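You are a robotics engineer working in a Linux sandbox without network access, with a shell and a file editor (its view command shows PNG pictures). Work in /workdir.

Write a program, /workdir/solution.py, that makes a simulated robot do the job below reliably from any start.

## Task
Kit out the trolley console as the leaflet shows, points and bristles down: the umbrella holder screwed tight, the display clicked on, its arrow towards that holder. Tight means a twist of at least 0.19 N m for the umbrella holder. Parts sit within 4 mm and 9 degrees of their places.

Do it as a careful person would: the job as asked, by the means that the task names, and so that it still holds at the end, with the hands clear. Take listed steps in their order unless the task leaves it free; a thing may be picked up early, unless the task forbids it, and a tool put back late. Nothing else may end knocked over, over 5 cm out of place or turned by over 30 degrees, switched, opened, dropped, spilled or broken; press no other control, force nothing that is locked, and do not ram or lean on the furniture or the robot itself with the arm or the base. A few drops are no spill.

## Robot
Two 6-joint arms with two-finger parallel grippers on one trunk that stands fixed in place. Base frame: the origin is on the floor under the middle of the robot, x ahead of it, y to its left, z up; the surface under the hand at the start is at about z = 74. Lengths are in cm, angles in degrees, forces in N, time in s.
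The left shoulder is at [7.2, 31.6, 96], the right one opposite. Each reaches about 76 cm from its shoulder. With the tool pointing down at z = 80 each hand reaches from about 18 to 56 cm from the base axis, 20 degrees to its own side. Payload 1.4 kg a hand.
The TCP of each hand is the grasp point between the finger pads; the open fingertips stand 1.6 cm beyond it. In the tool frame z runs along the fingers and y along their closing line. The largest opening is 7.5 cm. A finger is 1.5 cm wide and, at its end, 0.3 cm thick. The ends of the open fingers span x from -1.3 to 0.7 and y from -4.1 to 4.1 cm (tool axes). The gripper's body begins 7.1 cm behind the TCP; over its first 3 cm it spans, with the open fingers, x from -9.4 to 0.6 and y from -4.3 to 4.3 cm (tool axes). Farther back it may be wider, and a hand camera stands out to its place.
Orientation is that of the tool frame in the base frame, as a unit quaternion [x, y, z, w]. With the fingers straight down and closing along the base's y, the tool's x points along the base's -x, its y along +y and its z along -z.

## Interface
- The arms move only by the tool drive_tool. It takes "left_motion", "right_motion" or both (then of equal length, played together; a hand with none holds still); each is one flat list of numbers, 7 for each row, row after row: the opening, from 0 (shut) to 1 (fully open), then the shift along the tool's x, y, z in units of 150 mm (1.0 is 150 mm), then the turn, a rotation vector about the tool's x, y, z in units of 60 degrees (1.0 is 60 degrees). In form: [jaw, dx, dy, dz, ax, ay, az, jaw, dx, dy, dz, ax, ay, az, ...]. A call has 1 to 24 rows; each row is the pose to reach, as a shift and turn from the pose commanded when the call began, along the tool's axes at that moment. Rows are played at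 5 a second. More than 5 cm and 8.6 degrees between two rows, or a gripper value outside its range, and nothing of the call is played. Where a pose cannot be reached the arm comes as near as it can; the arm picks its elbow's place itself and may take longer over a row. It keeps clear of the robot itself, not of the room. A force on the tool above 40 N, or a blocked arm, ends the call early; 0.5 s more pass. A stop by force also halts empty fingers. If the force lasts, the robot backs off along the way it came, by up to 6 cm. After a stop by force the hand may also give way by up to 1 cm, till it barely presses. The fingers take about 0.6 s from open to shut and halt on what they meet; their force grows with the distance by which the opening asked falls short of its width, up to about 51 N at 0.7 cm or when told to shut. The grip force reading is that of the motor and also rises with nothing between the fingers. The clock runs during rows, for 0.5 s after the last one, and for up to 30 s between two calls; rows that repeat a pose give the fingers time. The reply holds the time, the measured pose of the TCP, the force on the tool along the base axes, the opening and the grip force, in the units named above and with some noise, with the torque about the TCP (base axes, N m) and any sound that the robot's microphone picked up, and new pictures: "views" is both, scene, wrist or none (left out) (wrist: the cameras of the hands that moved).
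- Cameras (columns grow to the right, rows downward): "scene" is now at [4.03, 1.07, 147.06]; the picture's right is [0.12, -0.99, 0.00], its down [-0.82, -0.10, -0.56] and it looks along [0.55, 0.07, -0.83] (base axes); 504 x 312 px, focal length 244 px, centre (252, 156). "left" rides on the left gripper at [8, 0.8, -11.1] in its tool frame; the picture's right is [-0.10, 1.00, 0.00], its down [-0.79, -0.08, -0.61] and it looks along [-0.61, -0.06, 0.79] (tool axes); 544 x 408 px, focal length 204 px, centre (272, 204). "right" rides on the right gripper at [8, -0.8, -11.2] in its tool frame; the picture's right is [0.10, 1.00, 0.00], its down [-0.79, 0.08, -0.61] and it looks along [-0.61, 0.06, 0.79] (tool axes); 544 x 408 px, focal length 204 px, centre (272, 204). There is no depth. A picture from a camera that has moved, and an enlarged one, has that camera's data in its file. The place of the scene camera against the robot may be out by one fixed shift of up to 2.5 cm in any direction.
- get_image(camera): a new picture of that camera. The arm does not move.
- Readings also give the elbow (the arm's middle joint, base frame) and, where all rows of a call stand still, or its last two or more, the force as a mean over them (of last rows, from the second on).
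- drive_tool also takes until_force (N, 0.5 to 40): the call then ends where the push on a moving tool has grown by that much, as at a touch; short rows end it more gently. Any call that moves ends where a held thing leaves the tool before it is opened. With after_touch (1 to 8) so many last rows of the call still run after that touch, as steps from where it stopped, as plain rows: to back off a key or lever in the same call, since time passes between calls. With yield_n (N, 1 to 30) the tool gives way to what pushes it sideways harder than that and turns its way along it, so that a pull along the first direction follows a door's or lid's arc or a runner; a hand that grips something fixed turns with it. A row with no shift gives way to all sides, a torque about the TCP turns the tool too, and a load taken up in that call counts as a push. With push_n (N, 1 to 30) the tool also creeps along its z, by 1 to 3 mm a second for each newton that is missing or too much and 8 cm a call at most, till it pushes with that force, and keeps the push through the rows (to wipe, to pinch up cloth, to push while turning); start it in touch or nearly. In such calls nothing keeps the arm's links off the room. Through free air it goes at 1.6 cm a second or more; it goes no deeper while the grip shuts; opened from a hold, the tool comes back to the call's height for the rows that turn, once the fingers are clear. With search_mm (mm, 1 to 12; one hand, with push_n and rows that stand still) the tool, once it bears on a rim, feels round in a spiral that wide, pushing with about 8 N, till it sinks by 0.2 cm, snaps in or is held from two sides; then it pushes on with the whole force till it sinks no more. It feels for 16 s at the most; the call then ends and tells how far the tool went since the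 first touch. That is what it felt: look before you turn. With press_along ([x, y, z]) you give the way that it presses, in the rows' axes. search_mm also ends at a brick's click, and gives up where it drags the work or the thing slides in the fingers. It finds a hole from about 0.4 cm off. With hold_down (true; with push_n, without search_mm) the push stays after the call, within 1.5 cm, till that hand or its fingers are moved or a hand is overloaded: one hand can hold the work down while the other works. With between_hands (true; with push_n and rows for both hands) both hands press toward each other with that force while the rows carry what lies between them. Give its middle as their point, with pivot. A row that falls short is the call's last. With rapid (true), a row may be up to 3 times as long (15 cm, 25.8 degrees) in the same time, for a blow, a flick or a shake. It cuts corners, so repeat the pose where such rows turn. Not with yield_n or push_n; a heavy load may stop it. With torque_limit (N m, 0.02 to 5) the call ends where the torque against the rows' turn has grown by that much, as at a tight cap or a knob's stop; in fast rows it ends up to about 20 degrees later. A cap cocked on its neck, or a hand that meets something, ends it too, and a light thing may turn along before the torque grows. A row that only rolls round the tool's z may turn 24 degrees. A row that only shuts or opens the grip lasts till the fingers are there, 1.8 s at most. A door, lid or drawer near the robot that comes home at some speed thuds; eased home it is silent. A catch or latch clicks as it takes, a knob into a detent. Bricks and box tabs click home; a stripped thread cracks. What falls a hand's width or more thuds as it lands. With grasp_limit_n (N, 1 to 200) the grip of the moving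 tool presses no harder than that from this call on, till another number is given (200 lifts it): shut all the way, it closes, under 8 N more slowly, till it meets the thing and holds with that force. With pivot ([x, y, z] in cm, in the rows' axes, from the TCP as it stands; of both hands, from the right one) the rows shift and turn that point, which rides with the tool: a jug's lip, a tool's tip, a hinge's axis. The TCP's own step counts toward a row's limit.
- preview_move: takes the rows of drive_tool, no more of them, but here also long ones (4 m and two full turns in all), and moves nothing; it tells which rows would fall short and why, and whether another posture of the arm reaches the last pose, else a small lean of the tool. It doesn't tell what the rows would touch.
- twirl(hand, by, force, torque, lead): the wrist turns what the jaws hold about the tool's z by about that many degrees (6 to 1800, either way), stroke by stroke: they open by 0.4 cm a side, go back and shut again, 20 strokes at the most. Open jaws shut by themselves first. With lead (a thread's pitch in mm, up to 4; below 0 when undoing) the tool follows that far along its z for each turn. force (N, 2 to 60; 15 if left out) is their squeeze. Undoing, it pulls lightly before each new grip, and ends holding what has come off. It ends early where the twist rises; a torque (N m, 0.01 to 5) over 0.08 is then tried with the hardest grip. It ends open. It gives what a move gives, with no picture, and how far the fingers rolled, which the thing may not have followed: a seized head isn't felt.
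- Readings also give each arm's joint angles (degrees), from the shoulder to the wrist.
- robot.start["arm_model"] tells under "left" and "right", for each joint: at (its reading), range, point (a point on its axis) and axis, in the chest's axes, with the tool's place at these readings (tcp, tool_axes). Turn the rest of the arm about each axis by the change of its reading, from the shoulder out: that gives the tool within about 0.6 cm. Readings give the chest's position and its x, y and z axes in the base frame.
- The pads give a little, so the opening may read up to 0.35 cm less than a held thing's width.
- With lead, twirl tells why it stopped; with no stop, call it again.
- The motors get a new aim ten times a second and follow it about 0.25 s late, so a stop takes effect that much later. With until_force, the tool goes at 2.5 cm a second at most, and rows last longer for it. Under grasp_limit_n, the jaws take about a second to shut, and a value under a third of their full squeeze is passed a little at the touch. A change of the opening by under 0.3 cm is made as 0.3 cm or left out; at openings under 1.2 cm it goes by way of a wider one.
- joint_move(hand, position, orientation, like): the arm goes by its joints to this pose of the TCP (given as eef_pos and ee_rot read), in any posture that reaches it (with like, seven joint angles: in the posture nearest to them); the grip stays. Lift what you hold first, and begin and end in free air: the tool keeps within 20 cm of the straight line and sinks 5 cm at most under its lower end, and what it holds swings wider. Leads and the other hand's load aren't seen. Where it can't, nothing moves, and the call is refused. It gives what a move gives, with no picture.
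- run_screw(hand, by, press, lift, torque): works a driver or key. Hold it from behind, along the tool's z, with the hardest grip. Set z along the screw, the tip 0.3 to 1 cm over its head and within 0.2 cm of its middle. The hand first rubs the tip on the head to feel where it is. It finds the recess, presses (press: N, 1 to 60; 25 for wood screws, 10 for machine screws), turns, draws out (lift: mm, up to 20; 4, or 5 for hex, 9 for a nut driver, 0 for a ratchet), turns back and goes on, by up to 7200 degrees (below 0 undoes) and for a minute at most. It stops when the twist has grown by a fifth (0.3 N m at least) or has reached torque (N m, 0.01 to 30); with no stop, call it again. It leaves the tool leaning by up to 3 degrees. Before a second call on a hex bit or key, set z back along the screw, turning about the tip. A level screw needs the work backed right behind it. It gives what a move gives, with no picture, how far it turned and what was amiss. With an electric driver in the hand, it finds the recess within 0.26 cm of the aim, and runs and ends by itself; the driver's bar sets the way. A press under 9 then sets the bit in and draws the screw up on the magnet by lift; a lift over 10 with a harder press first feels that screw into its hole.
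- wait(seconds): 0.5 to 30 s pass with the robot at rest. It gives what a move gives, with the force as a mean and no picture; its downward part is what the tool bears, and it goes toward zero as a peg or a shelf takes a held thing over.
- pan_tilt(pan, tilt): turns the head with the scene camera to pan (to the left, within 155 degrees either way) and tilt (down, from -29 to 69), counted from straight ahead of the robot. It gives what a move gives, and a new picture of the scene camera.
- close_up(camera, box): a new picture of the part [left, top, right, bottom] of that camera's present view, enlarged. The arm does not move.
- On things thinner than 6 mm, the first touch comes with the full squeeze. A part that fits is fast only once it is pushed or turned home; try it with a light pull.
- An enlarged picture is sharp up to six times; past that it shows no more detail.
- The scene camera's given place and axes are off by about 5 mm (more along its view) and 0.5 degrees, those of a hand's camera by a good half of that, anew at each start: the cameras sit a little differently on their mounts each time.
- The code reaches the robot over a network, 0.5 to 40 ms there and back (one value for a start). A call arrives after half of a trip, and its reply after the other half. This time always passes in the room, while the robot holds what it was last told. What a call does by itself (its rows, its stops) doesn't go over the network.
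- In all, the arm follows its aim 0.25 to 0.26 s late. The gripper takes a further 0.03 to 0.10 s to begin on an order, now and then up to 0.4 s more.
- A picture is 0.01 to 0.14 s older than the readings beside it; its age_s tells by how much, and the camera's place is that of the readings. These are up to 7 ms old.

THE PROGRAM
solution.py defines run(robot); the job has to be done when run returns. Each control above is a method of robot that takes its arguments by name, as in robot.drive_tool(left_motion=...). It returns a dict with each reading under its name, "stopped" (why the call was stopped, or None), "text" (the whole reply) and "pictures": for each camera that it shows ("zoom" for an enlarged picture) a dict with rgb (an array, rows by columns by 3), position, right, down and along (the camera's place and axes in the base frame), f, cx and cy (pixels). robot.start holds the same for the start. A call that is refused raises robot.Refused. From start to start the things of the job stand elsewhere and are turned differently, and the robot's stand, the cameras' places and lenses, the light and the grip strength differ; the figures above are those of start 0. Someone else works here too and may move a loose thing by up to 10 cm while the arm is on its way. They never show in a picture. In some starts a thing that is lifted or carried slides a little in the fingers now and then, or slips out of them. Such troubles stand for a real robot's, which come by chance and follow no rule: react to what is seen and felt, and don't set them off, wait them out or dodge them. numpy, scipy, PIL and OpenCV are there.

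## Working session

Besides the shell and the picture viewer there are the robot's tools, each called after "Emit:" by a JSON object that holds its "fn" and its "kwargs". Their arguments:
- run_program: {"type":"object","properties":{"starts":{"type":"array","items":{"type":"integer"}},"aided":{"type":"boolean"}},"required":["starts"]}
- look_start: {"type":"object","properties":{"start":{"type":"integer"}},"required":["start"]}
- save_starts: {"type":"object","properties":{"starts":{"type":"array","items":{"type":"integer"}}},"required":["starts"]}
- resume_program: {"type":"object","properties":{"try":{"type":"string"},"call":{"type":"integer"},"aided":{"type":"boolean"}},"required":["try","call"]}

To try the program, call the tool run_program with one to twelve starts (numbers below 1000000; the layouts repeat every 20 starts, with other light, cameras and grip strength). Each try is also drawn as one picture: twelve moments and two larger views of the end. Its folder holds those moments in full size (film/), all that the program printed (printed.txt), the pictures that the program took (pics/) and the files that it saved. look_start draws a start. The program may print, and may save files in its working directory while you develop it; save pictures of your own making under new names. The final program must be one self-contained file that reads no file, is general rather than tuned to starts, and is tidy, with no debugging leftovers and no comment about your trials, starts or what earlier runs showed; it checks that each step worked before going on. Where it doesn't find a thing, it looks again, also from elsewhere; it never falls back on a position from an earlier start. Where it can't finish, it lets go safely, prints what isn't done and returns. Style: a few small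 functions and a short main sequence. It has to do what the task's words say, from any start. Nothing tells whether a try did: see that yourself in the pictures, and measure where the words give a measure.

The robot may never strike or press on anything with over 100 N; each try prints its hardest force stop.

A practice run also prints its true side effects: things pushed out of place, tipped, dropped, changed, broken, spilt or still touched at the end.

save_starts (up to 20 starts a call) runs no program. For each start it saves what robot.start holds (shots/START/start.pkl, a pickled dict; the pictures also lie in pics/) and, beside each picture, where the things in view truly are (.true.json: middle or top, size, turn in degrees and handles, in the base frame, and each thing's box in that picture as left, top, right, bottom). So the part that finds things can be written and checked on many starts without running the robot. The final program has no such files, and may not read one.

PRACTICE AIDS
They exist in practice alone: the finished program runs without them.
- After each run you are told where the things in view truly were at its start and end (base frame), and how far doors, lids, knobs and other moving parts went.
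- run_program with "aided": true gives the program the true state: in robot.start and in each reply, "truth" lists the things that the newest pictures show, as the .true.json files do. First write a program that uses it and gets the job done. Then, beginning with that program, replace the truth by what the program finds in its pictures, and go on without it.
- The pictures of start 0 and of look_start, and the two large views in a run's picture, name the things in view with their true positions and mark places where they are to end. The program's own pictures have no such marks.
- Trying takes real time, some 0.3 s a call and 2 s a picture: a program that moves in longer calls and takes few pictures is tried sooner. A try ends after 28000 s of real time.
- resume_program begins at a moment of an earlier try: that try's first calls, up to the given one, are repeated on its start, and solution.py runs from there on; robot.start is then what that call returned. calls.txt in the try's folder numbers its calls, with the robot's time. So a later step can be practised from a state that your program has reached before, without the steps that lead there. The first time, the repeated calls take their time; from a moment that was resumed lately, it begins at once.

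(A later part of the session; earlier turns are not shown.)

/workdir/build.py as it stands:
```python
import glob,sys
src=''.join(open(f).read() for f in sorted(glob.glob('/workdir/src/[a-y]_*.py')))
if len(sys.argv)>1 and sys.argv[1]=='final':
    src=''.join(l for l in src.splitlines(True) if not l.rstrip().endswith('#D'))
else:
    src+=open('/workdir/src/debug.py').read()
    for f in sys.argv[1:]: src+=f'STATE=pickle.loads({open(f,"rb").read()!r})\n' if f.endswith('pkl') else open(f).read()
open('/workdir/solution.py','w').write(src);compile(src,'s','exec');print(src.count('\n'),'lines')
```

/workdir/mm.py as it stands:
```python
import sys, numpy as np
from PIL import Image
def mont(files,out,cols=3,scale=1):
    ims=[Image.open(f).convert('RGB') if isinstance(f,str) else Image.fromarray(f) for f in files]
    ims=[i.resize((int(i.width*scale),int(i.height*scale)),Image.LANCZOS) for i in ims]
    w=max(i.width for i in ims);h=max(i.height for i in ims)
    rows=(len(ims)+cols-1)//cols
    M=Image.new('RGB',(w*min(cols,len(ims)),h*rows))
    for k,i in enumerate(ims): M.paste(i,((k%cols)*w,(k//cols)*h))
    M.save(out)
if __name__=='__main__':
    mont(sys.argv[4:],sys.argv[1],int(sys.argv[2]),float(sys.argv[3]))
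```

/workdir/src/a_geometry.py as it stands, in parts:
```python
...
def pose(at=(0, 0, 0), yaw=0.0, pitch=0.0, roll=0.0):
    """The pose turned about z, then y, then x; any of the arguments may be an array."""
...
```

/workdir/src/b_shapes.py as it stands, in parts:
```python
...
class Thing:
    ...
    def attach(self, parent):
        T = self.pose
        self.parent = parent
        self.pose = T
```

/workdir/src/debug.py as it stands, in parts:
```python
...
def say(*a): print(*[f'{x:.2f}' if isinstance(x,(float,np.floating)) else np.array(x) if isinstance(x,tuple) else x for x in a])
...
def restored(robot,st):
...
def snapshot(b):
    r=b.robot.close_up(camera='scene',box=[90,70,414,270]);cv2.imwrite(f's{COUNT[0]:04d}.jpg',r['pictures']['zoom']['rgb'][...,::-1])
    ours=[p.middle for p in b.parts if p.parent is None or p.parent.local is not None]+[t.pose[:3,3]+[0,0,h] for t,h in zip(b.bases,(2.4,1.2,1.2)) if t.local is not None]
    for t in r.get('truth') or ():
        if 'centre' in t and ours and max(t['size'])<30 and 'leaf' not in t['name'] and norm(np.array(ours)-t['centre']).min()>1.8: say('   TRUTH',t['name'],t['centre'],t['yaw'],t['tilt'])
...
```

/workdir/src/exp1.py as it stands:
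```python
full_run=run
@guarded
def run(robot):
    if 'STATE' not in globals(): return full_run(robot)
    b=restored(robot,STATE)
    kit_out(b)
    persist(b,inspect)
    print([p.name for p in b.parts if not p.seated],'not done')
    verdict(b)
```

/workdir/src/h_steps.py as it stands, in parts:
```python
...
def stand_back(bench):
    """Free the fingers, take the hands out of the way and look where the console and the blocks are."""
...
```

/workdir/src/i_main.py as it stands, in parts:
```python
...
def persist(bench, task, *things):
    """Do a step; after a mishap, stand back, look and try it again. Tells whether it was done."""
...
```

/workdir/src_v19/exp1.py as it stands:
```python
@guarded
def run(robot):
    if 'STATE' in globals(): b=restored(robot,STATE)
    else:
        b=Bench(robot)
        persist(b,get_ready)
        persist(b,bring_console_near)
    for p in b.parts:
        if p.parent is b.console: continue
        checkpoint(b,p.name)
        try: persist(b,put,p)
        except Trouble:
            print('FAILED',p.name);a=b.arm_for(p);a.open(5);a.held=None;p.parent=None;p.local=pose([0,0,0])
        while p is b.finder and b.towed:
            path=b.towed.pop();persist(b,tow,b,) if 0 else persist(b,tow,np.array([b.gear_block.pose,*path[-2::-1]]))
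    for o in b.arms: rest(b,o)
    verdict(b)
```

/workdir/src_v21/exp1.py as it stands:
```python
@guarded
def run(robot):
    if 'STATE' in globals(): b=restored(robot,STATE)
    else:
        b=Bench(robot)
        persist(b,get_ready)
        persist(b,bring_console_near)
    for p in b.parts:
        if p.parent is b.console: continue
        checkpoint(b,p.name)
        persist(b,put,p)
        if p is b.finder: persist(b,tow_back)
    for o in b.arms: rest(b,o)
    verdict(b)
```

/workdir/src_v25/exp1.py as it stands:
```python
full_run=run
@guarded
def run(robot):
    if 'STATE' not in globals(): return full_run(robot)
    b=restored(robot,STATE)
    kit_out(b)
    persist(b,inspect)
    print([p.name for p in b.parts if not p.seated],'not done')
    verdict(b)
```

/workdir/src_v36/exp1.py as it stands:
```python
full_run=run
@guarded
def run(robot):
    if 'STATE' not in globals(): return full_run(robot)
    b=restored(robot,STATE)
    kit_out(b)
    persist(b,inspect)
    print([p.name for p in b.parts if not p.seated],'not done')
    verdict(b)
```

View /tmp/a.jpg

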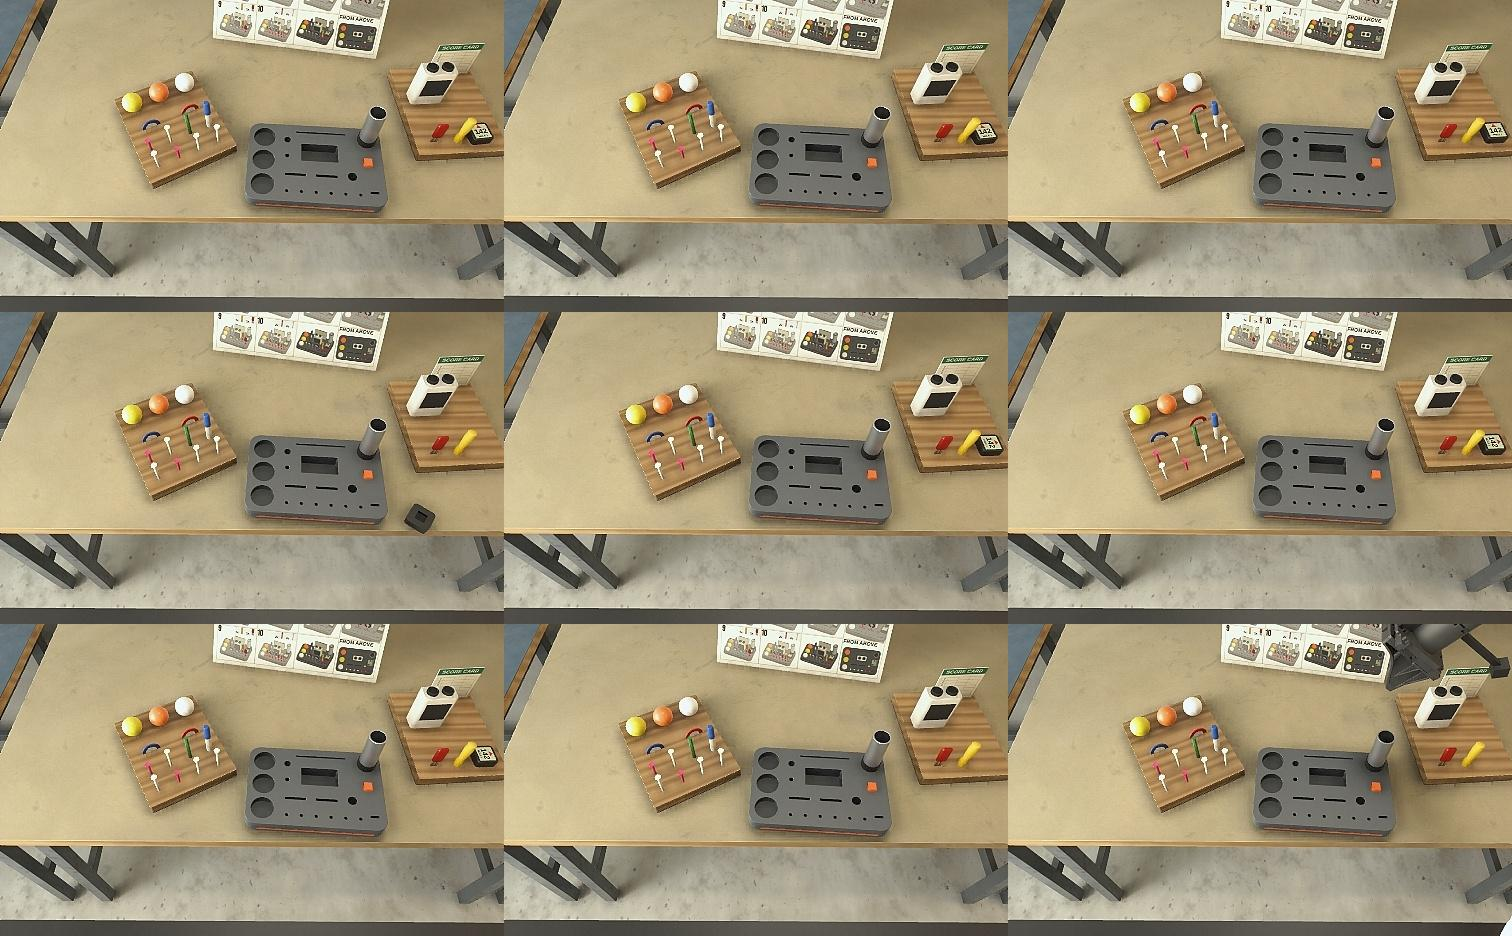

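```bash
cd /workdir && python3 build.py src/exp1.py
```

```text
1819 lines
```

Emit:
{"fn": "run_program", "kwargs": {"starts": [186,180], "aided": true}}

```text
start 186: the program ran to its end; ended at 1158 s after 875 calls; force stops 0; side effects: none; picture: runs/053_start186/film.png
truly, at the start (base frame, cm): trolley console middle [64.2, -3.8, 76.4], turned 95.0 degrees; match ball middle [53.9, 19.6, 78.0], turned 147.0 degrees; match ball middle [60.6, 30.0, 78.0], turned -163.0 degrees; match ball middle [57.2, 24.8, 78.0], turned -113.0 degrees; long tee middle [46.7, 39.5, 77.9], turned -123.0 degrees; long tee middle [42.0, 32.1, 77.9], turned -123.0 degrees; long tee middle [39.6, 28.4, 77.9], turned -123.0 degrees; long tee middle [48.1, 33.3, 77.9], turned -123.0 degrees; short tee middle [50.5, 37.0, 77.1], turned -123.0 degrees; score pencil middle [45.7, 29.8, 78.9], turned -123.0 degrees; marker pen middle [43.3, 25.9, 79.2], turned -123.0 degrees; marker chip middle [49.1, 24.8, 76.4], turned -123.0 degrees; marker chip middle [54.0, 32.3, 76.4], turned -123.0 degrees; pitch fork middle [56.2, -24.5, 78.2], turned -108.0 degrees; groove cleaner middle [54.6, -29.2, 78.9], turned -108.0 degrees; laser finder middle [66.8, -29.2, 81.5], turned -108.0 degrees
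truly, at the end (base frame, cm): trolley console middle [43.4, -2.3, 76.4], turned -95.0 degrees; match ball middle [39.0, 8.3, 78.1], turned -155.0 degrees; match ball middle [44.3, 7.9, 78.1], turned -105.0 degrees; match ball middle [49.6, 7.3, 78.1], turned 95.0 degrees; long tee middle [37.1, 1.0, 78.3], turned 11.0 degrees; long tee middle [36.8, -1.9, 78.3], turned 11.0 degrees; long tee middle [36.5, -4.6, 78.3], turned -139.0 degrees; long tee middle [37.3, 3.8, 78.3], turned 11.0 degrees; short tee middle [36.0, -10.2, 77.5], turned -170.0 degrees; short tee middle [36.3, -7.4, 77.5], turned -125.0 degrees; score pencil middle [44.9, 3.0, 79.2], turned 9.0 degrees; marker pen middle [48.8, 2.6, 79.6], turned -95.0 degrees; marker chip middle [40.7, 1.6, 78.0], turned 85.0 degrees; marker chip middle [40.1, -4.4, 78.0], turned 84.0 degrees; pitch fork middle [36.4, -12.9, 78.6], turned -96.0 degrees; groove cleaner middle [39.9, -9.2, 79.4], turned -135.0 degrees

start 180: the program ran to its end; ended at 1082 s after 840 calls; force stops 0; side effects: none; picture: runs/053_start180/film.png
truly, at the start (base frame, cm): trolley console middle [54.5, 10.0, 76.4], turned -90.0 degrees; match ball middle [55.8, 34.0, 78.0], turned -166.0 degrees; match ball middle [52.8, 46.1, 78.0], turned -116.0 degrees; match ball middle [54.3, 40.0, 78.0], turned -66.0 degrees; long tee middle [36.4, 42.4, 77.9], turned -76.0 degrees; long tee middle [38.5, 33.9, 77.9], turned -76.0 degrees; long tee middle [39.5, 29.6, 77.9], turned -76.0 degrees; long tee middle [41.8, 39.2, 77.9], turned -76.0 degrees; short tee middle [37.4, 38.2, 77.1], turned -76.0 degrees; short tee middle [40.8, 43.5, 77.1], turned -76.0 degrees; score pencil middle [42.8, 35.0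, 78.9], turned -76.0 degrees; marker pen middle [43.9, 30.7, 79.2], turned -76.0 degrees; marker chip middle [48.7, 34.1, 76.4], turned -76.0 degrees; marker chip middle [46.6, 42.9, 76.4], turned -76.0 degrees; pitch fork middle [39.9, -20.0, 78.2], turned -62.0 degrees; groove cleaner middle [42.2, -24.5, 78.9], turned -62.0 degrees
truly, at the end (base frame, cm): trolley console middle [39.3, 2.8, 76.4], turned -91.0 degrees; match ball middle [34.1, 13.0, 78.1], turned -106.0 degrees; match ball middle [39.6, 13.0, 78.1], turned -56.0 degrees; match ball middle [44.9, 12.8, 78.1], turned -6.0 degrees; long tee middle [32.8, 5.7, 78.3], turned -106.0 degrees; long tee middle [32.8, 2.9, 78.3], turned -106.0 degrees; long tee middle [32.6, 0.0, 78.3], turned -76.0 degrees; long tee middle [32.8, 8.3, 78.3], turned -107.0 degrees; short tee middle [32.6, -5.6, 77.5], turned -76.0 degrees; short tee middle [32.6, -2.8, 77.5], turned -122.0 degrees; score pencil middle [40.5, 8.3, 79.2], turned -106.0 degrees; marker pen middle [44.5, 8.2, 79.6], turned -46.0 degrees; marker chip middle [36.4, 6.8, 78.0], turned -91.0 degrees; marker chip middle [36.3, 0.8, 78.0], turned -91.0 degrees; pitch fork middle [33.2, -8.3, 78.6], turned 89.0 degrees; groove cleaner middle [36.3, -4.4, 79.4], turned -115.0 degrees
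```

```bash
cd /workdir && cp final_v44.py solution.py; ls runs | tail -2; for s in 186 180; do echo "#### $s"; ./lg $s | grep -E "sought|Trouble|home|set down|TEXT|Error|File|=====|real|VERDICT|Not done|kitted" | cut -c1-140; done
```

```text
053_start180
053_start186
#### 186
===== umbrella holder call 84 clock 154.30
 TEXT 171 stopped in row 5 (right hand): the torque grew by the amount asked; the commanded pose is now the measured one
===== display call 185 clock 363.80
 TEXT 209 heard: snap
===== orange ball call 214 clock 393.60
===== yellow ball call 249 clock 441.10
===== white ball call 279 clock 469.20
===== score card call 308 clock 500.10
===== laser finder call 371 clock 582.10
===== marker pen call 433 clock 654.00
===== score pencil call 465 clock 689.30
===== blue chip call 495 clock 723.60
===== red chip call 525 clock 758.40
===== groove cleaner call 557 clock 801.60
===== pitch fork call 593 clock 850.00
===== short tee 1 call 625 clock 879.10
===== short tee 2 call 677 clock 941.20
===== long tee 1 call 723 clock 992.90
===== long tee 2 call 754 clock 1027.90
===== long tee 3 call 784 clock 1062.80
===== long tee 4 call 815 clock 1103.80
The console is kitted out.
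VERDICT ? ? 1 1 1 ? 1 1 2 2 2 1 0 ? 0 1 1 0 0
real 1308.77 cpu 97.08 pics 295
#### 180
===== umbrella holder call 50 clock 102.60
 TEXT 139 stopped in row 8 (right hand): the torque grew by the amount asked; the commanded pose is now the measured one
===== display call 153 clock 316.60
 TEXT 179 heard: snap
===== orange ball call 184 clock 347.00
===== yellow ball call 221 clock 391.50
===== white ball call 249 clock 419.90
===== score card call 279 clock 448.70
===== laser finder call 344 clock 529.70
===== marker pen call 409 clock 601.60
===== score pencil call 441 clock 637.10
===== blue chip call 472 clock 673.10
===== red chip call 503 clock 709.00
===== groove cleaner call 531 clock 736.20
===== pitch fork call 566 clock 785.50
===== short tee 1 call 598 clock 825.40
===== short tee 2 call 645 clock 885.90
===== long tee 1 call 689 clock 938.50
===== long tee 2 call 720 clock 973.40
===== long tee 3 call 752 clock 1011.80
===== long tee 4 call 782 clock 1041.70
The console is kitted out.
VERDICT ? ? 1 1 1 ? 1 1 1 1 1 1 1 ? 0 1 1 1 1
real 1230.86 cpu 89.88 pics 290
```

```bash
cd /workdir && sed -n 380,402p runs/046_start186/calls.txt; head -8 runs/046_start186/printed.txt; cat > src/exp12.py <<'E'
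@guarded
def run(robot):
    b=restored(robot,STATE);part=b.finder
    for a in b.arms: a.command=a.read;a.jaw=a.opening
    part.attach(None);part.missing=True
    part.pose=pose(b.console.pose[:3,3]+[2,-1,6])
    stand_back(b);snapshot(b)
    for _ in range(2):
        if not part.seated and not persist(b,put,part): persist(b,start_afresh,part)
    persist(b,tow_back);stand_back(b);snapshot(b);say('PUT',part.seated)
E
python3 build.py runs/053_start186/cp371.pkl src/exp12.py
```

```text
380 609.2 s drive_tool
381 609.2 s get_image
382 610.4 s drive_tool
383 612.2 s drive_tool
384 612.2 s get_image
385 613.7 s drive_tool
386 613.7 s close_up
387 613.9 s close_up
388 615.6 s drive_tool
389 615.7 s close_up
390 618.2 s drive_tool
391 619.0 s drive_tool
392 620.1 s drive_tool
393 621.1 s drive_tool
394 626.5 s drive_tool
395 631.4 s drive_tool
396 631.5 s close_up
397 631.8 s close_up
398 631.9 s close_up
399 632.1 s close_up
400 632.5 s close_up
401 632.6 s close_up
402 639.4 s close_up
Trouble: the arm was stopped on its way
Trouble: the laser finder is not where it was
Trouble: the laser finder is not where it was
Trouble: the laser finder is not where it was
Trouble: the laser finder is not where it was
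Trouble: the laser finder is not where it was
Trouble: the laser finder is not where it was
Trouble: the laser finder is not where it was
1821 lines
```

Emit:
{"fn": "resume_program", "kwargs": {"try": "046_start186", "call": 390, "aided": true}}

```text
start 186: the program ran to its end; ended at 1059 s after 484 calls; force stops 0; side effects: none; picture: runs/054_start186/film.png
truly, at the start (base frame, cm): trolley console middle [64.2, -3.8, 76.4], turned 95.0 degrees; match ball middle [53.9, 19.6, 78.0], turned 147.0 degrees; match ball middle [60.6, 30.0, 78.0], turned -163.0 degrees; match ball middle [57.2, 24.8, 78.0], turned -113.0 degrees; long tee middle [46.7, 39.5, 77.9], turned -123.0 degrees; long tee middle [42.0, 32.1, 77.9], turned -123.0 degrees; long tee middle [39.6, 28.4, 77.9], turned -123.0 degrees; long tee middle [48.1, 33.3, 77.9], turned -123.0 degrees; short tee middle [50.5, 37.0, 77.1], turned -123.0 degrees; score pencil middle [45.7, 29.8, 78.9], turned -123.0 degrees; marker pen middle [43.3, 25.9, 79.2], turned -123.0 degrees; marker chip middle [49.1, 24.8, 76.4], turned -123.0 degrees; marker chip middle [54.0, 32.3, 76.4], turned -123.0 degrees; pitch fork middle [56.2, -24.5, 78.2], turned -108.0 degrees; groove cleaner middle [54.6, -29.2, 78.9], turned -108.0 degrees; laser finder middle [66.8, -29.2, 81.5], turned -108.0 degrees
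truly, at the end (base frame, cm): trolley console middle [43.4, -2.4, 76.4], turned -94.0 degrees; match ball middle [38.7, 8.2, 78.1], turned -154.0 degrees; match ball middle [44.0, 7.9, 78.1], turned -105.0 degrees; match ball middle [49.5, 7.5, 78.1], turned 97.0 degrees; long tee middle [46.7, 39.5, 77.9], turned -123.0 degrees; long tee middle [42.0, 32.1, 77.9], turned -123.0 degrees; long tee middle [39.6, 28.4, 77.9], turned -123.0 degrees; long tee middle [48.1, 33.3, 77.9], turned -123.0 degrees; short tee middle [44.4, 35.8, 77.1], turned -123.0 degrees; short tee middle [50.5, 37.0, 77.1], turned -123.0 degrees; score pencil middle [45.7, 29.8, 78.9], turned -123.0 degrees; marker pen middle [43.3, 25.9, 79.2], turned -123.0 degrees; marker chip middle [49.1, 24.8, 76.4], turned -123.0 degrees; marker chip middle [54.0, 32.3, 76.4], turned -123.0 degrees; pitch fork middle [57.3, -23.7, 78.2], turned -113.0 degrees; groove cleaner middle [55.2, -28.2, 78.9], turned -110.0 degrees
```

```bash
cd /workdir && cp final_v44.py solution.py; W=200 ./rc 186 054 | grep -v "merit -1" | head -70; python3 mm.py /tmp/a.jpg 3 1.0 $(ls runs/054_start186/s0*.jpg | tail -12)
```

```text
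 sought 51.25 [56.7 -12.85 77.59] [.27 .96 -.] [-68 -99 -84 -92 -86 -88 35 -55 -73 -24 -54 -65 51 8 -46 -42 -26 -67 -72 12 -65 2 8 -46 -109 -111 -25 -105 -17 -10 39 30 13]
laser finder heading 180 lean 74.00 merit 174.74 6 0
home [1. . .] -.00 150.00
gripped 3.74 58.30
 set down [.14 -.01 .04 -.07 .17 .09] [-.8 1.9 2.7]
laser finder heading 0 lean -74.00 merit 194.51 0 3.50
home [-. . 1.] -.00 200.00
gripped 3.71 58.00
 set down [.03 -. .04 -.12 -.27 .13] [-2.4 2.4 1.]
laser finder heading 180 lean 8.00 merit 126.80 0 3.50
gripped 3.71 57.50
 TEXT 502 stopped in row 1 (right hand): the held thing left the tool; the commanded pose is now the measured one
Trouble: the arm was stopped on its way
 sought 74.11 [49.21 -25.77 81.5] [-.02 .01 1.] [74 71 -44 -56 -55 -50 -98 -76 -58 -135 -53 -79 -60 -124 -58 -60 -62 -123 -37 -57 -73 -80 -72 -70 -126 -96 -132 -134 -114 -155 43 39 3]
laser finder heading 180 lean 15.00 merit 126.28 0 3.50
gripped 3.71 57.80
Trouble: the laser finder does not go in
Trouble: the laser finder does not go in
Trouble: things are not where they were
PUT True
real 541.88 cpu 106.51 pics 241
```

```bash
cd /workdir && ./lg 186 054 | awk '/sought 74.11/{f=1} f' | cut -c1-150 | grep -vE "refind|look " | head -150
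```

```text
 sought 74.11 [49.21 -25.77 81.5] [-.02 .01 1.] [74 71 -44 -56 -55 -50 -98 -76 -58 -135 -53 -79 -60 -124 -58 -60 -62 -123 -37 -57 -73 -80 -72 -70 -126
laser finder heading 180 lean 15.00 merit 126.28 0 3.50
route 1 42.28 [3.5 3.5 3.5 3.5 3.5 3.5 3.5 3.35 2.14 1.84]
 wider .90 .74
 [252] waiting laser finder .90 169 [-.17 -.2 .04 -1.36 1.31 -.09]
 reach 4.20 [-.06 -.03 -.02 .23 .07 -.22] [1.9 .3 .9]
 reach 0 [-.15 -.07 -.01 .05 .13 -.32] [-.3 .4 1.6]
gripped 3.71 57.80
 [255] laser finder .63 536 [.02 .01 .01 .08 .07 -.62]
lifted 3.71 [-6.1 .1 -2.] [-.02 -. -.32]
hover 29.96 [32.02 49.71 67.02 55.94 -14.63 -51.81]
route 8 49.63 [3.49 3.5 3.39 3.5 3.5 3.5 3.5 3.5 3.5 2.51]
 [258] laser finder .66 503 [-.08 -. -.06 -.02 .04 .05]
 [260] laser finder .65 503 [.01 -.01 .01 -.05 -.02 .15]
 peck 0 [. .]
 step [.13 -.01 .31 -.07 -.14 -.1] .19 [3.8 .3 8.2]
 [262] laser finder .66 502 [-.02 . -.01 .07 .02 .01]
 peck 1 [. -.04]
 step [-.03 . .33 .14 -.03 .07] .16 [5.3 1.4 7.9]
 [264] laser finder .65 505 [-.02 -. -.01 .02 -.03 -.03]
 peck 2 [.09 -.01]
 step [-.16 -.05 .28 .11 .27 .02] .30 [-3.4 -3.5 5.6]
 [266] laser finder .65 504 [. -. -. -.02 . .03]
 peck 3 [.01 .04]
 step [-.04 -.09 .31 .14 .1 -.07] .19 [4.7 2.2 9.3]
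 [268] laser finder .65 505 [-. -. -. .02 . .01]
 peck 4 [.1 -.08]
 step [-.11 .03 .26 .28 .35 .03] .45 [5.8 2.2 8.6]
 [270] laser finder .65 502 [-.01 . -.01 .03 -.02 -.08]
 peck 5 [.14 .1]
 step [-.16 -.15 .26 -.38 .4 .14] .57 [-6.1 -3.1 4.9]
 [272] laser finder .66 503 [.01 -. . -.03 .01 .1]
 peck 6 [-.02 -.02]
 step [-.04 .05 .36 -.17 .23 .14] .32 [4.8 1.8 8.3]
 [274] laser finder .65 507 [-.01 . -.01 .05 -. -.11]
 peck 7 [.22 -.05]
 step [-.3 .11 .33 .08 .47 -.08] .48 [-2.8 -1.8 5.9]
 [276] laser finder .66 504 [-.01 -. -.01 . -.02 .06]
 peck 8 [.05 .12]
 step [-.17 -.15 .28 -.32 .18 .03] .37 [2.7 1.2 9.1]
 [278] laser finder .67 505 [.01 -. .01 -.06 .04 .04]
 peck 9 [.06 -.15]
 step [-.15 .14 .33 .18 .23 .04] .29 [-.3 -1.5 7.2]
 [280] laser finder .66 504 [-.01 . -.01 .05 -.01 -.07]
 peck 10 [.26 .07]
 step [-.27 -.08 .29 -.13 .54 -.08] .56 [-3.7 -2.3 6.3]
 [282] laser finder .66 501 [.01 -. . -.02 .02 .08]
 peck 11 [-.05 .04]
 step [.06 -.1 .34 -.32 .15 .04] .35 [5.6 1.2 9.8]
 [284] laser finder .65 501 [-. . -. .02 .01 -.01]
 peck 12 [.2 -.15]
 step [-.16 .1 .33 .2 .27 .] .33 [1.5 1.4 10.7]
 [286] laser finder .65 503 [-.01 -. -.01 .01 -.01 -.01]
 peck 13 [.13 .18]
 step [-.05 -.19 .34 -.51 .05 -.13] .53 [1.2 .3 10.4]
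Trouble: the laser finder does not go in
route 8 47.85 [2.4 2.83 2.5 3.5 3.5 3.5 3.5 3.5 3.5 3.5]
hover 29.95 [32.35 49.3 68.51 54.61 -14.63 -51.33]
route 8 49.28 [3.5 3.5 3.26 3.5 3.5 3.5 3.5 3.5 3.5 2.51]
 [289] laser finder .66 498 [. -. -. -.03 -. .07]
 [291] laser finder .66 502 [.02 . .02 -.01 .05 .01]
 peck 0 [-. .]
 step [.04 -.02 .3 -.05 -.22 .27] .36 [2.4 1.4 8.]
 [293] laser finder .67 502 [-. . . .04 .02 -.03]
 peck 1 [-. -.01]
 step [.04 -.07 .32 -.07 -.12 .21] .25 [5. 1.5 9.3]
 [295] laser finder .66 504 [-. . -. .02 .01 -.]
 peck 2 [.07 .02]
 step [-.03 . .33 .29 .25 -.02] .39 [3.4 1.9 9.]
 [297] laser finder .66 502 [-. -. -. -.02 .01 .03]
 peck 3 [-.05 .04]
 step [.04 -.06 .32 -.04 .11 -.04] .12 [3.2 .8 9.]
 [299] laser finder .66 507 [-. . -. .02 -. .]
 peck 4 [.04 -.09]
 step [-.04 .08 .29 .31 .16 .04] .35 [4.2 2.1 9.7]
 [301] laser finder .66 503 [-.01 -. -. -.01 -.01 .]
 peck 5 [.08 .07]
 step [-.12 -.03 .28 -.13 .43 -.18] .48 [-1.1 -1.6 7.2]
 [303] laser finder .66 505 [-. -. -. -.01 -.01 .02]
 peck 6 [-.07 -.06]
 step [.07 .07 .34 .04 .34 -.05] .35 [4.8 -.3 11.]
 [305] laser finder .65 507 [. . . .03 .01 -.02]
 peck 7 [.17 -.08]
 step [-.21 .13 .33 .34 .57 -.18] .69 [3.9 2. 8.6]
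 [307] laser finder .66 504 [-. . -. . -.01 -.01]
 peck 8 [-. .1]
 step [-.01 -.17 .31 -.33 .22 -.13] .42 [1.9 -.8 9.4]
 [309] laser finder .66 504 [-. . -. . .01 -.02]
 peck 9 [. -.16]
 step [-.02 .04 .32 .1 .35 -.18] .41 [5.1 .8 9.4]
 [311] laser finder .65 504 [-.01 . -. .01 . -.02]
 peck 10 [.2 .05]
 step [-.24 . .29 -.1 .47 .16] .51 [-2.3 -1.5 9.6]
 [313] laser finder .66 508 [.01 -. . -.02 .02 .05]
 peck 11 [-.1 .02]
 step [-.06 -.04 .38 -.05 .1 .17] .20 [3.9 2.1 11.7]
 [315] laser finder .66 505 [. . . .04 .02 -.04]
 peck 12 [.17 -.17]
 step [-.27 .17 .33 .29 .51 .01] .58 [3.6 1.6 10.1]
 [317] laser finder .67 503 [-. -. -. -.03 -.01 .02]
 peck 13 [.1 .16]
 step [-.17 -.16 .32 -.45 .3 .] .54 [2. 1. 11.3]
Trouble: the laser finder does not go in
route 8 47.86 [2.41 2.84 2.5 3.5 3.5 3.5 3.5 3.5 3.5 3.5]
hover 29.94 [32.26 49.46 68.26 54.83 -14.7 -51.27]
route 8 49.31 [3.5 3.5 3.28 3.5 3.5 3.5 3.5 3.5 3.5 2.51]
 [320] laser finder .65 502 [-. . -. .01 . -.01]
 [322] laser finder .66 505 [.02 -. .02 -.03 .07 .08]
 peck 0 [-. .]
 step [-.02 -.02 .32 -.15 .02 .37] .40 [4.6 1.2 8.2]
 [324] laser finder .67 503 [-. . -. .03 . -.01]
 peck 1 [.1 -.02]
 step [-.07 .05 .29 .27 .14 .04] .31 [-4.3 -3. 7.1]
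 [326] laser finder .66 505 [-.01 . -.01 -.01 -.01 -.01]
 peck 2 [.16 -.04]
 step [-.08 .34 -.2 .4 .1 .16] .45 [3.9 2.3 -.8]
 step [-.04 .34 -.52 .49 .03 .15] .51 [2.4 1.1 -1.5]
 step [-.01 .33 -1.08 .56 .11 .13] .59 [1. .4 -.2]
 step [-.06 .33 -1.83 .33 .02 .17] .37 [-3.1 -1. -1.1]
 step [-.04 .29 -2.39 .33 .02 .17] .37 [3.1 2.3 3.8]
 step [-.14 .22 -2.46 .33 .2 .25] .76 [-3.6 -.8 3.3]
 step [-.15 .2 -2.53 .33 .2 .25] .73 [-2.9 -2.2 7.7]
 step [-.14 .15 -2.61 .49 .36 .22] 1.18 [2.8 1.6 13.8]
 step [-.12 .11 -2.66 .16 .34 .19] 1.23 [2.8 1.9 16.5]
 step [-.12 .08 -2.73 .32 .5 .17] 1.57 [2.8 1.5 21.6]
 step [-.1 .06 -2.81 .32 .5 .17] 1.57 [-.1 -1.6 24.5]
 step [.01 -.04 -2.94 .15 .35 .11] 1.34 [-2.2 -1.6 27.4]
 step [.08 -.18 -3.2 -.17 .17 .09] .97 [-1.3 -2.7 28.2]
 step [.15 -.27 -3.45 -.43 -.08 -.04] .62 [-2.4 -3.7 28.1]
 step [.15 -.31 -3.51 -.51 -. -.02] .60 [.5 -2.4 32.5]
Trouble: things are not where they were
route 1 60.83 [2.16 2.71 3.5 3.5 3.5 3.5 3.5 3.5 3.5 3.5]
 [328] seated laser finder .82 234 [.05 -.01 .11 .93 .11 .02]
 [329] raised laser finder .84 267 [.04 -.07 -.47 1.04 .11 -.03]
 [330] raised laser finder .78 232 [.04 -.04 -.43 4.37 .01 .02]
 [331] raised laser finder .73 231 [.03 -.04 -.49 6.57 -.02 .17]
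route 1 34.67 [3.5 3.5 3.5 3.5 3.5 3.5 3.5 2.96 1.89 1.6]
 [333] waiting groove cleaner .92 37 [. -. . -.14 .31 .01]
 reach 4.50 [.06 -.01 -.04 .05 -.37 -.09] [1.1 -.4 .9]
 reach 0 [.03 .17 -.1 -.1 -.29 -.09] [1.1 .3 1.9]
 drag [.37 -1.89 -.48 -3.18 -.67 .89] [1.49 3.39] [-6.9 .5 .] [-.03 .07 .] 1.56 None
 drag [.22 -.9 -.25 -1.9 -.43 -.03] [2.17 5.29] [-9.7 .7 .6] [. .11 -.02] 1.56 None
 drag [.04 -.27 -.02 -.45 -.27 .19] [2.39 5.81] [-8.7 .5 .1] [.07 .21 -.03] 1.56 None
 drag [.11 -.46 -.11 -.53 -.22 .25] [2.8 6.43] [-9.2 -.2 1.9] [-.01 .34 .05] 1.56 None
 drag [-.17 .62 .13 .94 .34 -.28] [2.28 5.39] [-6.5 .2 -.2] [.03 .25 .01] 1.56 None
 drag [.17 -.8 -.24 -1.55 -.4 .19] [2.9 7.01] [-14.5 .5 .9] [.06 .16 -.02] 1.56 None
 drag [-.29 1.06 .36 1.75 .54 .01] [2.03 5.22] [-11.7 .8 -.4] [.04 .18 .03] 1.56 None
 drag [-.03 .13 .17 .7 .34 -.28] [1.98 4.42] [-12.8 1.7 .] [.11 .1 .05] 1.56 None
 drag [.05 -.62 -.23 -1.49 -.29 -.2] [2.39 5.88] [-13.2 .7 -.8] [.08 .14 -.02] 1.56 None
 drag [-.04 -1.02 -.31 -1.93 .2 .68] [3.17 7.86] [-15.9 3.1 .2] [.05 .19 -.02] 1.56 None
```

View /tmp/a.jpg

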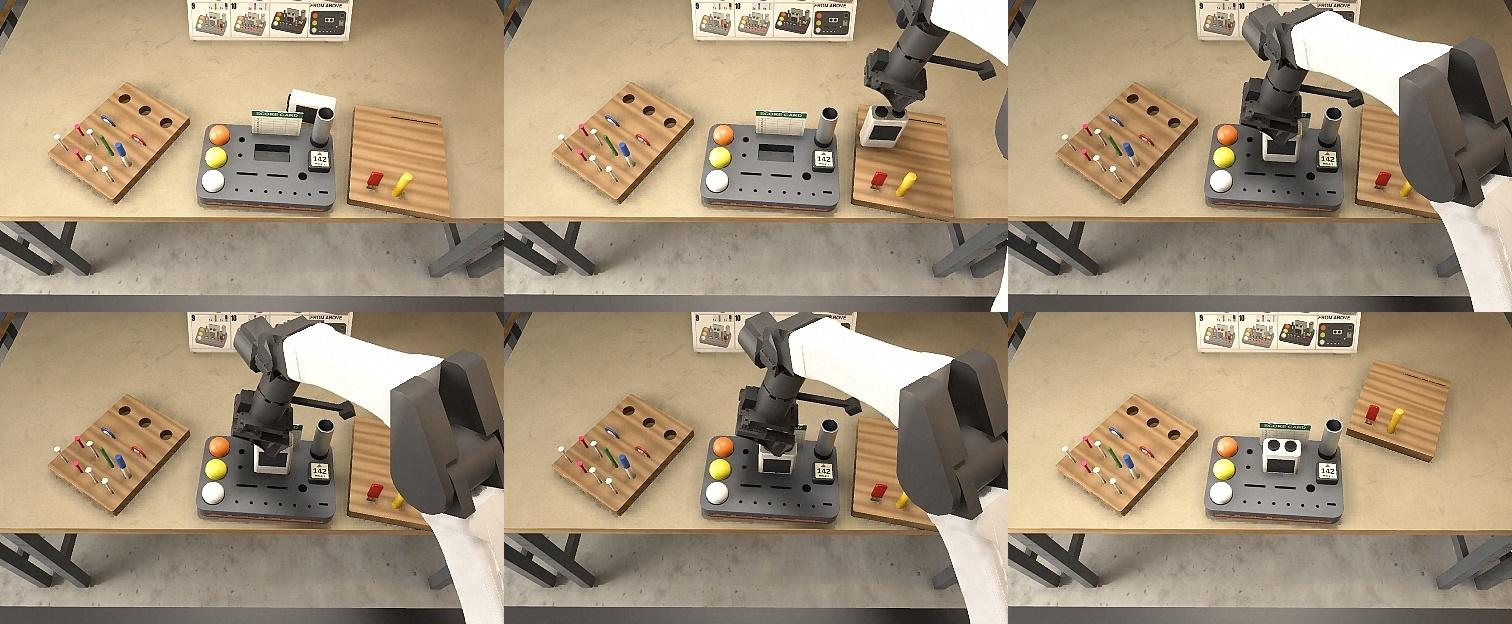

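```bash
cd /workdir && ./lg 186 053 | awk '/===== laser finder/{f=1} f' | cut -c1-150 | head -36; echo ....; ./lg 186 054 | awk '/lean 8.00 merit 126.80/{f=1} f' | cut -c1-150 | grep -v confirm | head -48; python3 mm.py /tmp/a.jpg 2 .75 runs/054_start186/f0259_0.jpg runs/054_start186/f0260_[01].jpg runs/054_start186/f0255_0.jpg
```

```text
===== laser finder call 371 clock 582.10
laser finder heading 180 lean 8.00 merit 127.53 0 3.50
route 1 29.67 [2.23 2.32 3.29 3.5 3.5 3.5 3.5 2.88 2.09 1.77]
 [123] look .79 638 [.21 -.18 .09 -.44 .09 .12]
 [124] waiting laser finder .88 166 [.01 . . . . .43]
 reach 4.20 [-.06 -.02 -.04 .08 -.24 .17] [3.3 .8 1.4]
 [125] look .65 275 [.05 .05 .01 -.06 -.19 -.1]
 reach 0 [.03 -.11 -. .02 -.03 .39] [3. .2 .4]
gripped 3.71 57.90
 [126] look .69 239 [-.12 -.02 .08 -.06 .13 -.05]
 [127] laser finder .65 553 [.07 .06 .02 .19 .52 -.71]
lifted 3.71 [3.6 . -1.4] [.01 .02 -.22]
 refind console .80 [43.17 -3.04] -95.61
hover 29.94 [33.89 55.41 56.73 64.88 -8.59 -48.63]
route 3 64.67 [3.5 3.5 3.5 3.19 3.5 3.5 3.5 2.34 2.79 2.51]
 [128] look .79 603 [-.02 -.04 -.1 .28 -.27 .07]
 [129] look .79 724 [-.07 .07 -.06 .08 .01 -.05]
 [130] laser finder .75 546 [.05 .01 .05 .09 .03 -.05]
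 [131] look .77 731 [-.06 .07 .01 .05 . -.11]
 [132] laser finder .76 540 [.01 -. .01 -.07 -.23 .09]
 peck 0 [-. .]
 step [-.06 -.08 -.14 -.23 -.05 .21] .32 [2.3 2. -.7]
 step [-.03 -.07 -.47 -.15 -.12 .2] .28 [4.1 2.2 -1.2]
 step [-.04 -.08 -.69 -.15 -.12 .2] .28 [1.8 . -1.]
 step [-.01 -.01 -1.37 -.16 -.12 .12] .23 [8.1 5.1 -1.6]
 step [-.05 .01 -1.96 -.16 -.12 .12] .23 [-.2 1.1 -.6]
 step [-.03 -.04 -2.67 -.16 -.12 .12] .23 [.4 .3 -.7]
 [133] look .75 797 [-.08 .04 .05 -.04 -.08 .02]
 [134] seated laser finder .88 466 [.01 .01 .01 -.48 .52 .71]
 [135] raised laser finder .88 464 [. .01 -.68 -.49 .57 .71]
 [136] raised laser finder .87 466 [-. . -1.36 -.48 .64 .7]
 [137] raised laser finder .35 457 [.01 .03 -.42 .79 .16 1.1]
route 1 37.16 [1.47 1.92 2.92 3.5 3.5 3.5 3.5 3.01 2.02 1.67]
 [138] look .70 485 [-.04 -.13 .12 .2 -.07 .03]
 [139] waiting groove cleaner .94 39 [. -. . .09 -.05 .01]
 reach 4.50 [-.03 .03 -.06 -.01 -.11 .07] [2.1 .7 .3]
....
laser finder heading 180 lean 8.00 merit 126.80 0 3.50
route 1 41.97 [3.5 3.5 3.5 3.5 3.5 3.5 3.5 3.27 2.06 1.77]
 [193] look .73 464 [.11 -.07 .01 .14 . -.01]
 [194] look .63 495 [-.05 -.01 . -.15 .09 .04]
 wider .88 .74
 [195] waiting laser finder .88 163 [-.11 -.14 -.03 -1.63 1.1 .21]
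 reach 4.20 [-.01 -.05 -.03 -.16 -.39 -.16] [-7. .5 -2.2]
 [196] look .68 397 [.19 -.04 .02 -.06 -.15 .18]
 reach 0 [-.14 -.01 -.19 -.1 -.17 -.21] [-6.3 -.3 .7]
 [197] look .71 391 [.05 . -.01 -.03 -.03 .03]
 reach 0 [.02 -.02 -.15 -.1 -.12 -.2] [1.4 .5 1.5]
gripped 3.71 57.50
 [198] look .67 437 [-.13 -.04 .09 -.18 .1 -.11]
 [199] laser finder .69 554 [.02 -.04 . .37 .11 -.63]
lifted 3.77 [-3.5 -.7 -2.] [.01 .14 -.24]
 refind console .72 [43.15 -3.] -93.88
hover 30.33 [33.84 54.94 57.12 64.9 -9.01 -50.52]
route 3 68.33 [3.49 3.5 3.5 2.92 3.5 3.5 3.5 2.31 2.77 2.51]
 TEXT 502 stopped in row 1 (right hand): the held thing left the tool; the commanded pose is now the measured one
Trouble: the arm was stopped on its way
route 1 157.82 [-.69 -.02 1.61 3.5 3.5 3.5 3.5 3.5 3.5 3.5]
 refind console .72 [43.15 -3.] -93.87
 refind gear block .80 [45.41 -30.44] -101.39
 refind tee block .79 [50.57 28.35] -123.33
 [200] seated laser finder .29 269 [.03 -.03 -.26 -.31 .16 .15]
 [201] raised laser finder .22 270 [.02 .01 .11 -1.41 .35 .2]
 [202] raised laser finder .23 271 [.02 . -.02 1.35 .51 .27]
 [203] raised laser finder .43 339 [.03 .02 .22 -11.18 -.41 -.34]
 sought 74.11 [49.21 -25.77 81.5] [-.02 .01 1.] [74 71 -44 -56 -55 -50 -98 -76 -58 -135 -53 -79 -60 -124 -58 -60 -62 -123 -37 -57 -73 -80 -72 -70 -126
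laser finder heading 180 lean 15.00 merit 126.28 0 3.50
route 1 42.28 [3.5 3.5 3.5 3.5 3.5 3.5 3.5 3.35 2.14 1.84]
 [250] look .71 545 [-.01 .01 -.03 .18 .03 -.11]
 [251] look .62 493 [-. -.07 .05 -.23 -.08 .04]
 wider .90 .74
 [252] waiting laser finder .90 169 [-.17 -.2 .04 -1.36 1.31 -.09]
 reach 4.20 [-.06 -.03 -.02 .23 .07 -.22] [1.9 .3 .9]
 [253] look .70 417 [.17 .02 -.03 .05 -.02 .23]
 reach 0 [-.15 -.07 -.01 .05 .13 -.32] [-.3 .4 1.6]
gripped 3.71 57.80
 [254] look .66 443 [-.08 -.02 .03 -.18 .08 -.05]
 [255] laser finder .63 536 [.02 .01 .01 .08 .07 -.62]
lifted 3.71 [-6.1 .1 -2.] [-.02 -. -.32]
 refind console .72 [43.15 -3.] -93.87
hover 29.96 [32.02 49.71 67.02 55.94 -14.63 -51.81]
route 8 49.63 [3.49 3.5 3.39 3.5 3.5 3.5 3.5 3.5 3.5 2.51]
 [256] look .53 581 [-. .26 .35 .38 -.28 -.01]
 [257] look .46 773 [-.18 .14 .01 -.1 -.18 -.12]
 [258] laser finder .66 503 [-.08 -. -.06 -.02 .04 .05]
```

View /tmp/a.jpg

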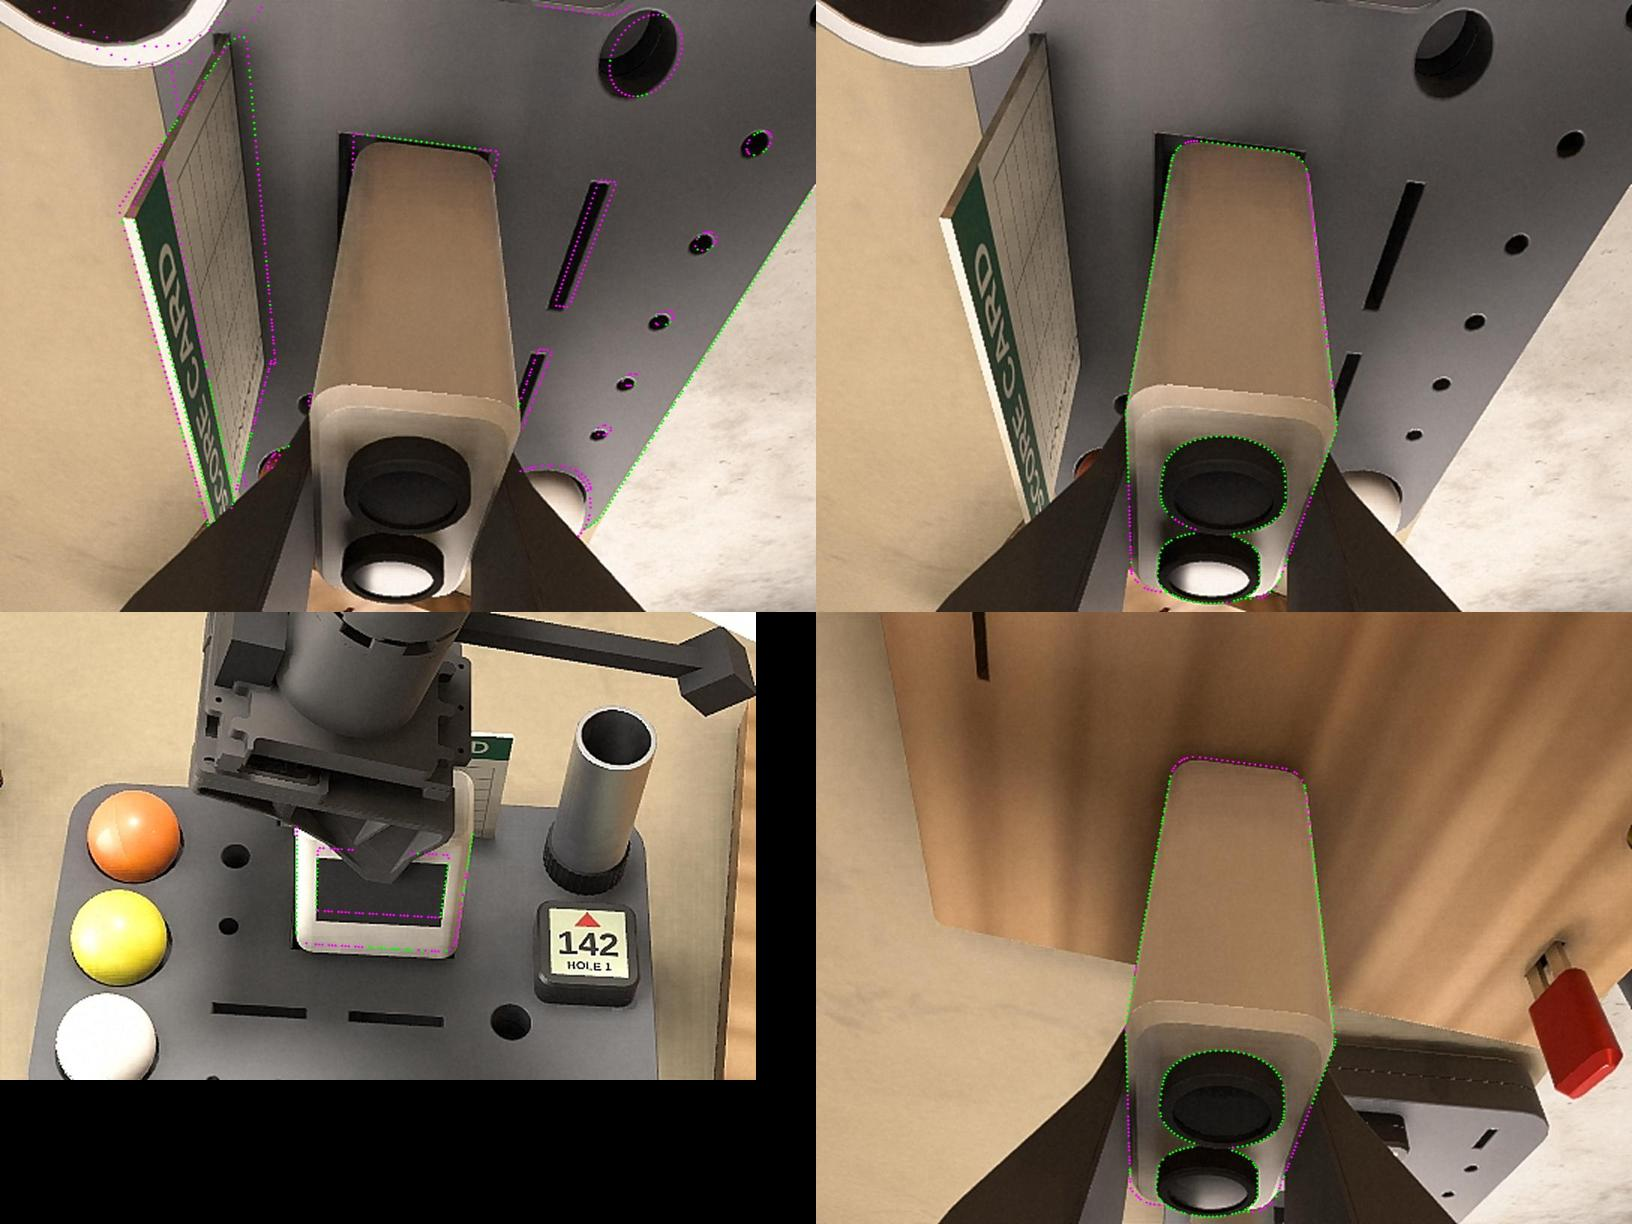

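```bash
cd /workdir && cat kept.py | head -40; for r in 043 053; do cat runs/${r}_*/printed.txt | grep -E "\] look" | awk '{print int($3*20)/20}' | sort -n | uniq -c | tr '\n' ';'; echo; done
```

```text
from refine import *
import inspect
defaults=lambda fn:{k:v.default for k,v in inspect.signature(fn).parameters.items() if v.default is not inspect._empty}
PARTS={p.name:p for p in make_parts(None,None)}
SOL={n:p.solids for n,p in PARTS.items()};SOL.update({'console':console_solids(),'gear block':block_solids(),'tee block':block_solids()})
def load(*dirs):
    return [dict(k,d=d) for d in dirs for k in pickle.load(open(d+'/kept.pkl','rb'))]
def views(k): return [View(dict(rgb=cv2.imdecode(j,1),f=f,cx=c[0]+.5,cy=c[1]+.5),C) for j,f,c,C in k['views']]
def others(k): return [Thing(n,gripper_solids(round(2*y+.05,1)) if n=='hand' else [rod(8,-3,z,sides=8)] if n=='limb' else SOL[n],T) for n,T,y,z in k['others']]
def side(k,v,s=50,w=3,h=11,flat=False):
    T=k['pose'];e=(inv(T)@v.camera)[:3,3]
    if not flat: T=T@pose(yaw=np.degrees(np.arctan2(e[1],e[0]))+90)
    X,Z=np.meshgrid((np.arange(w*s)+.5)/s-w/2,h-1-(np.arange(h*s)+.5)/s)
    u=v.pixels(carry(T,np.stack([X,0*X,Z],-1))).astype('f');im=cv2.remap(v.rgb,u,None,cv2.INTER_CUBIC)
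    for z in range(h): cv2.line(im,(0,(h-1-z)*s),(w*s,(h-1-z)*s),(0,160,0) if z%5 else (255,255,0))
    return im
      2 0.45;     33 0.5;     96 0.55;    196 0.6;    382 0.65;    508 0.7;    405 0.75;    246 0.8;     81 0.85;     22 0.9;
      3 0.5;      8 0.55;     25 0.6;     66 0.65;     75 0.7;     66 0.75;     45 0.8;     19 0.85;      9 0.9;
```

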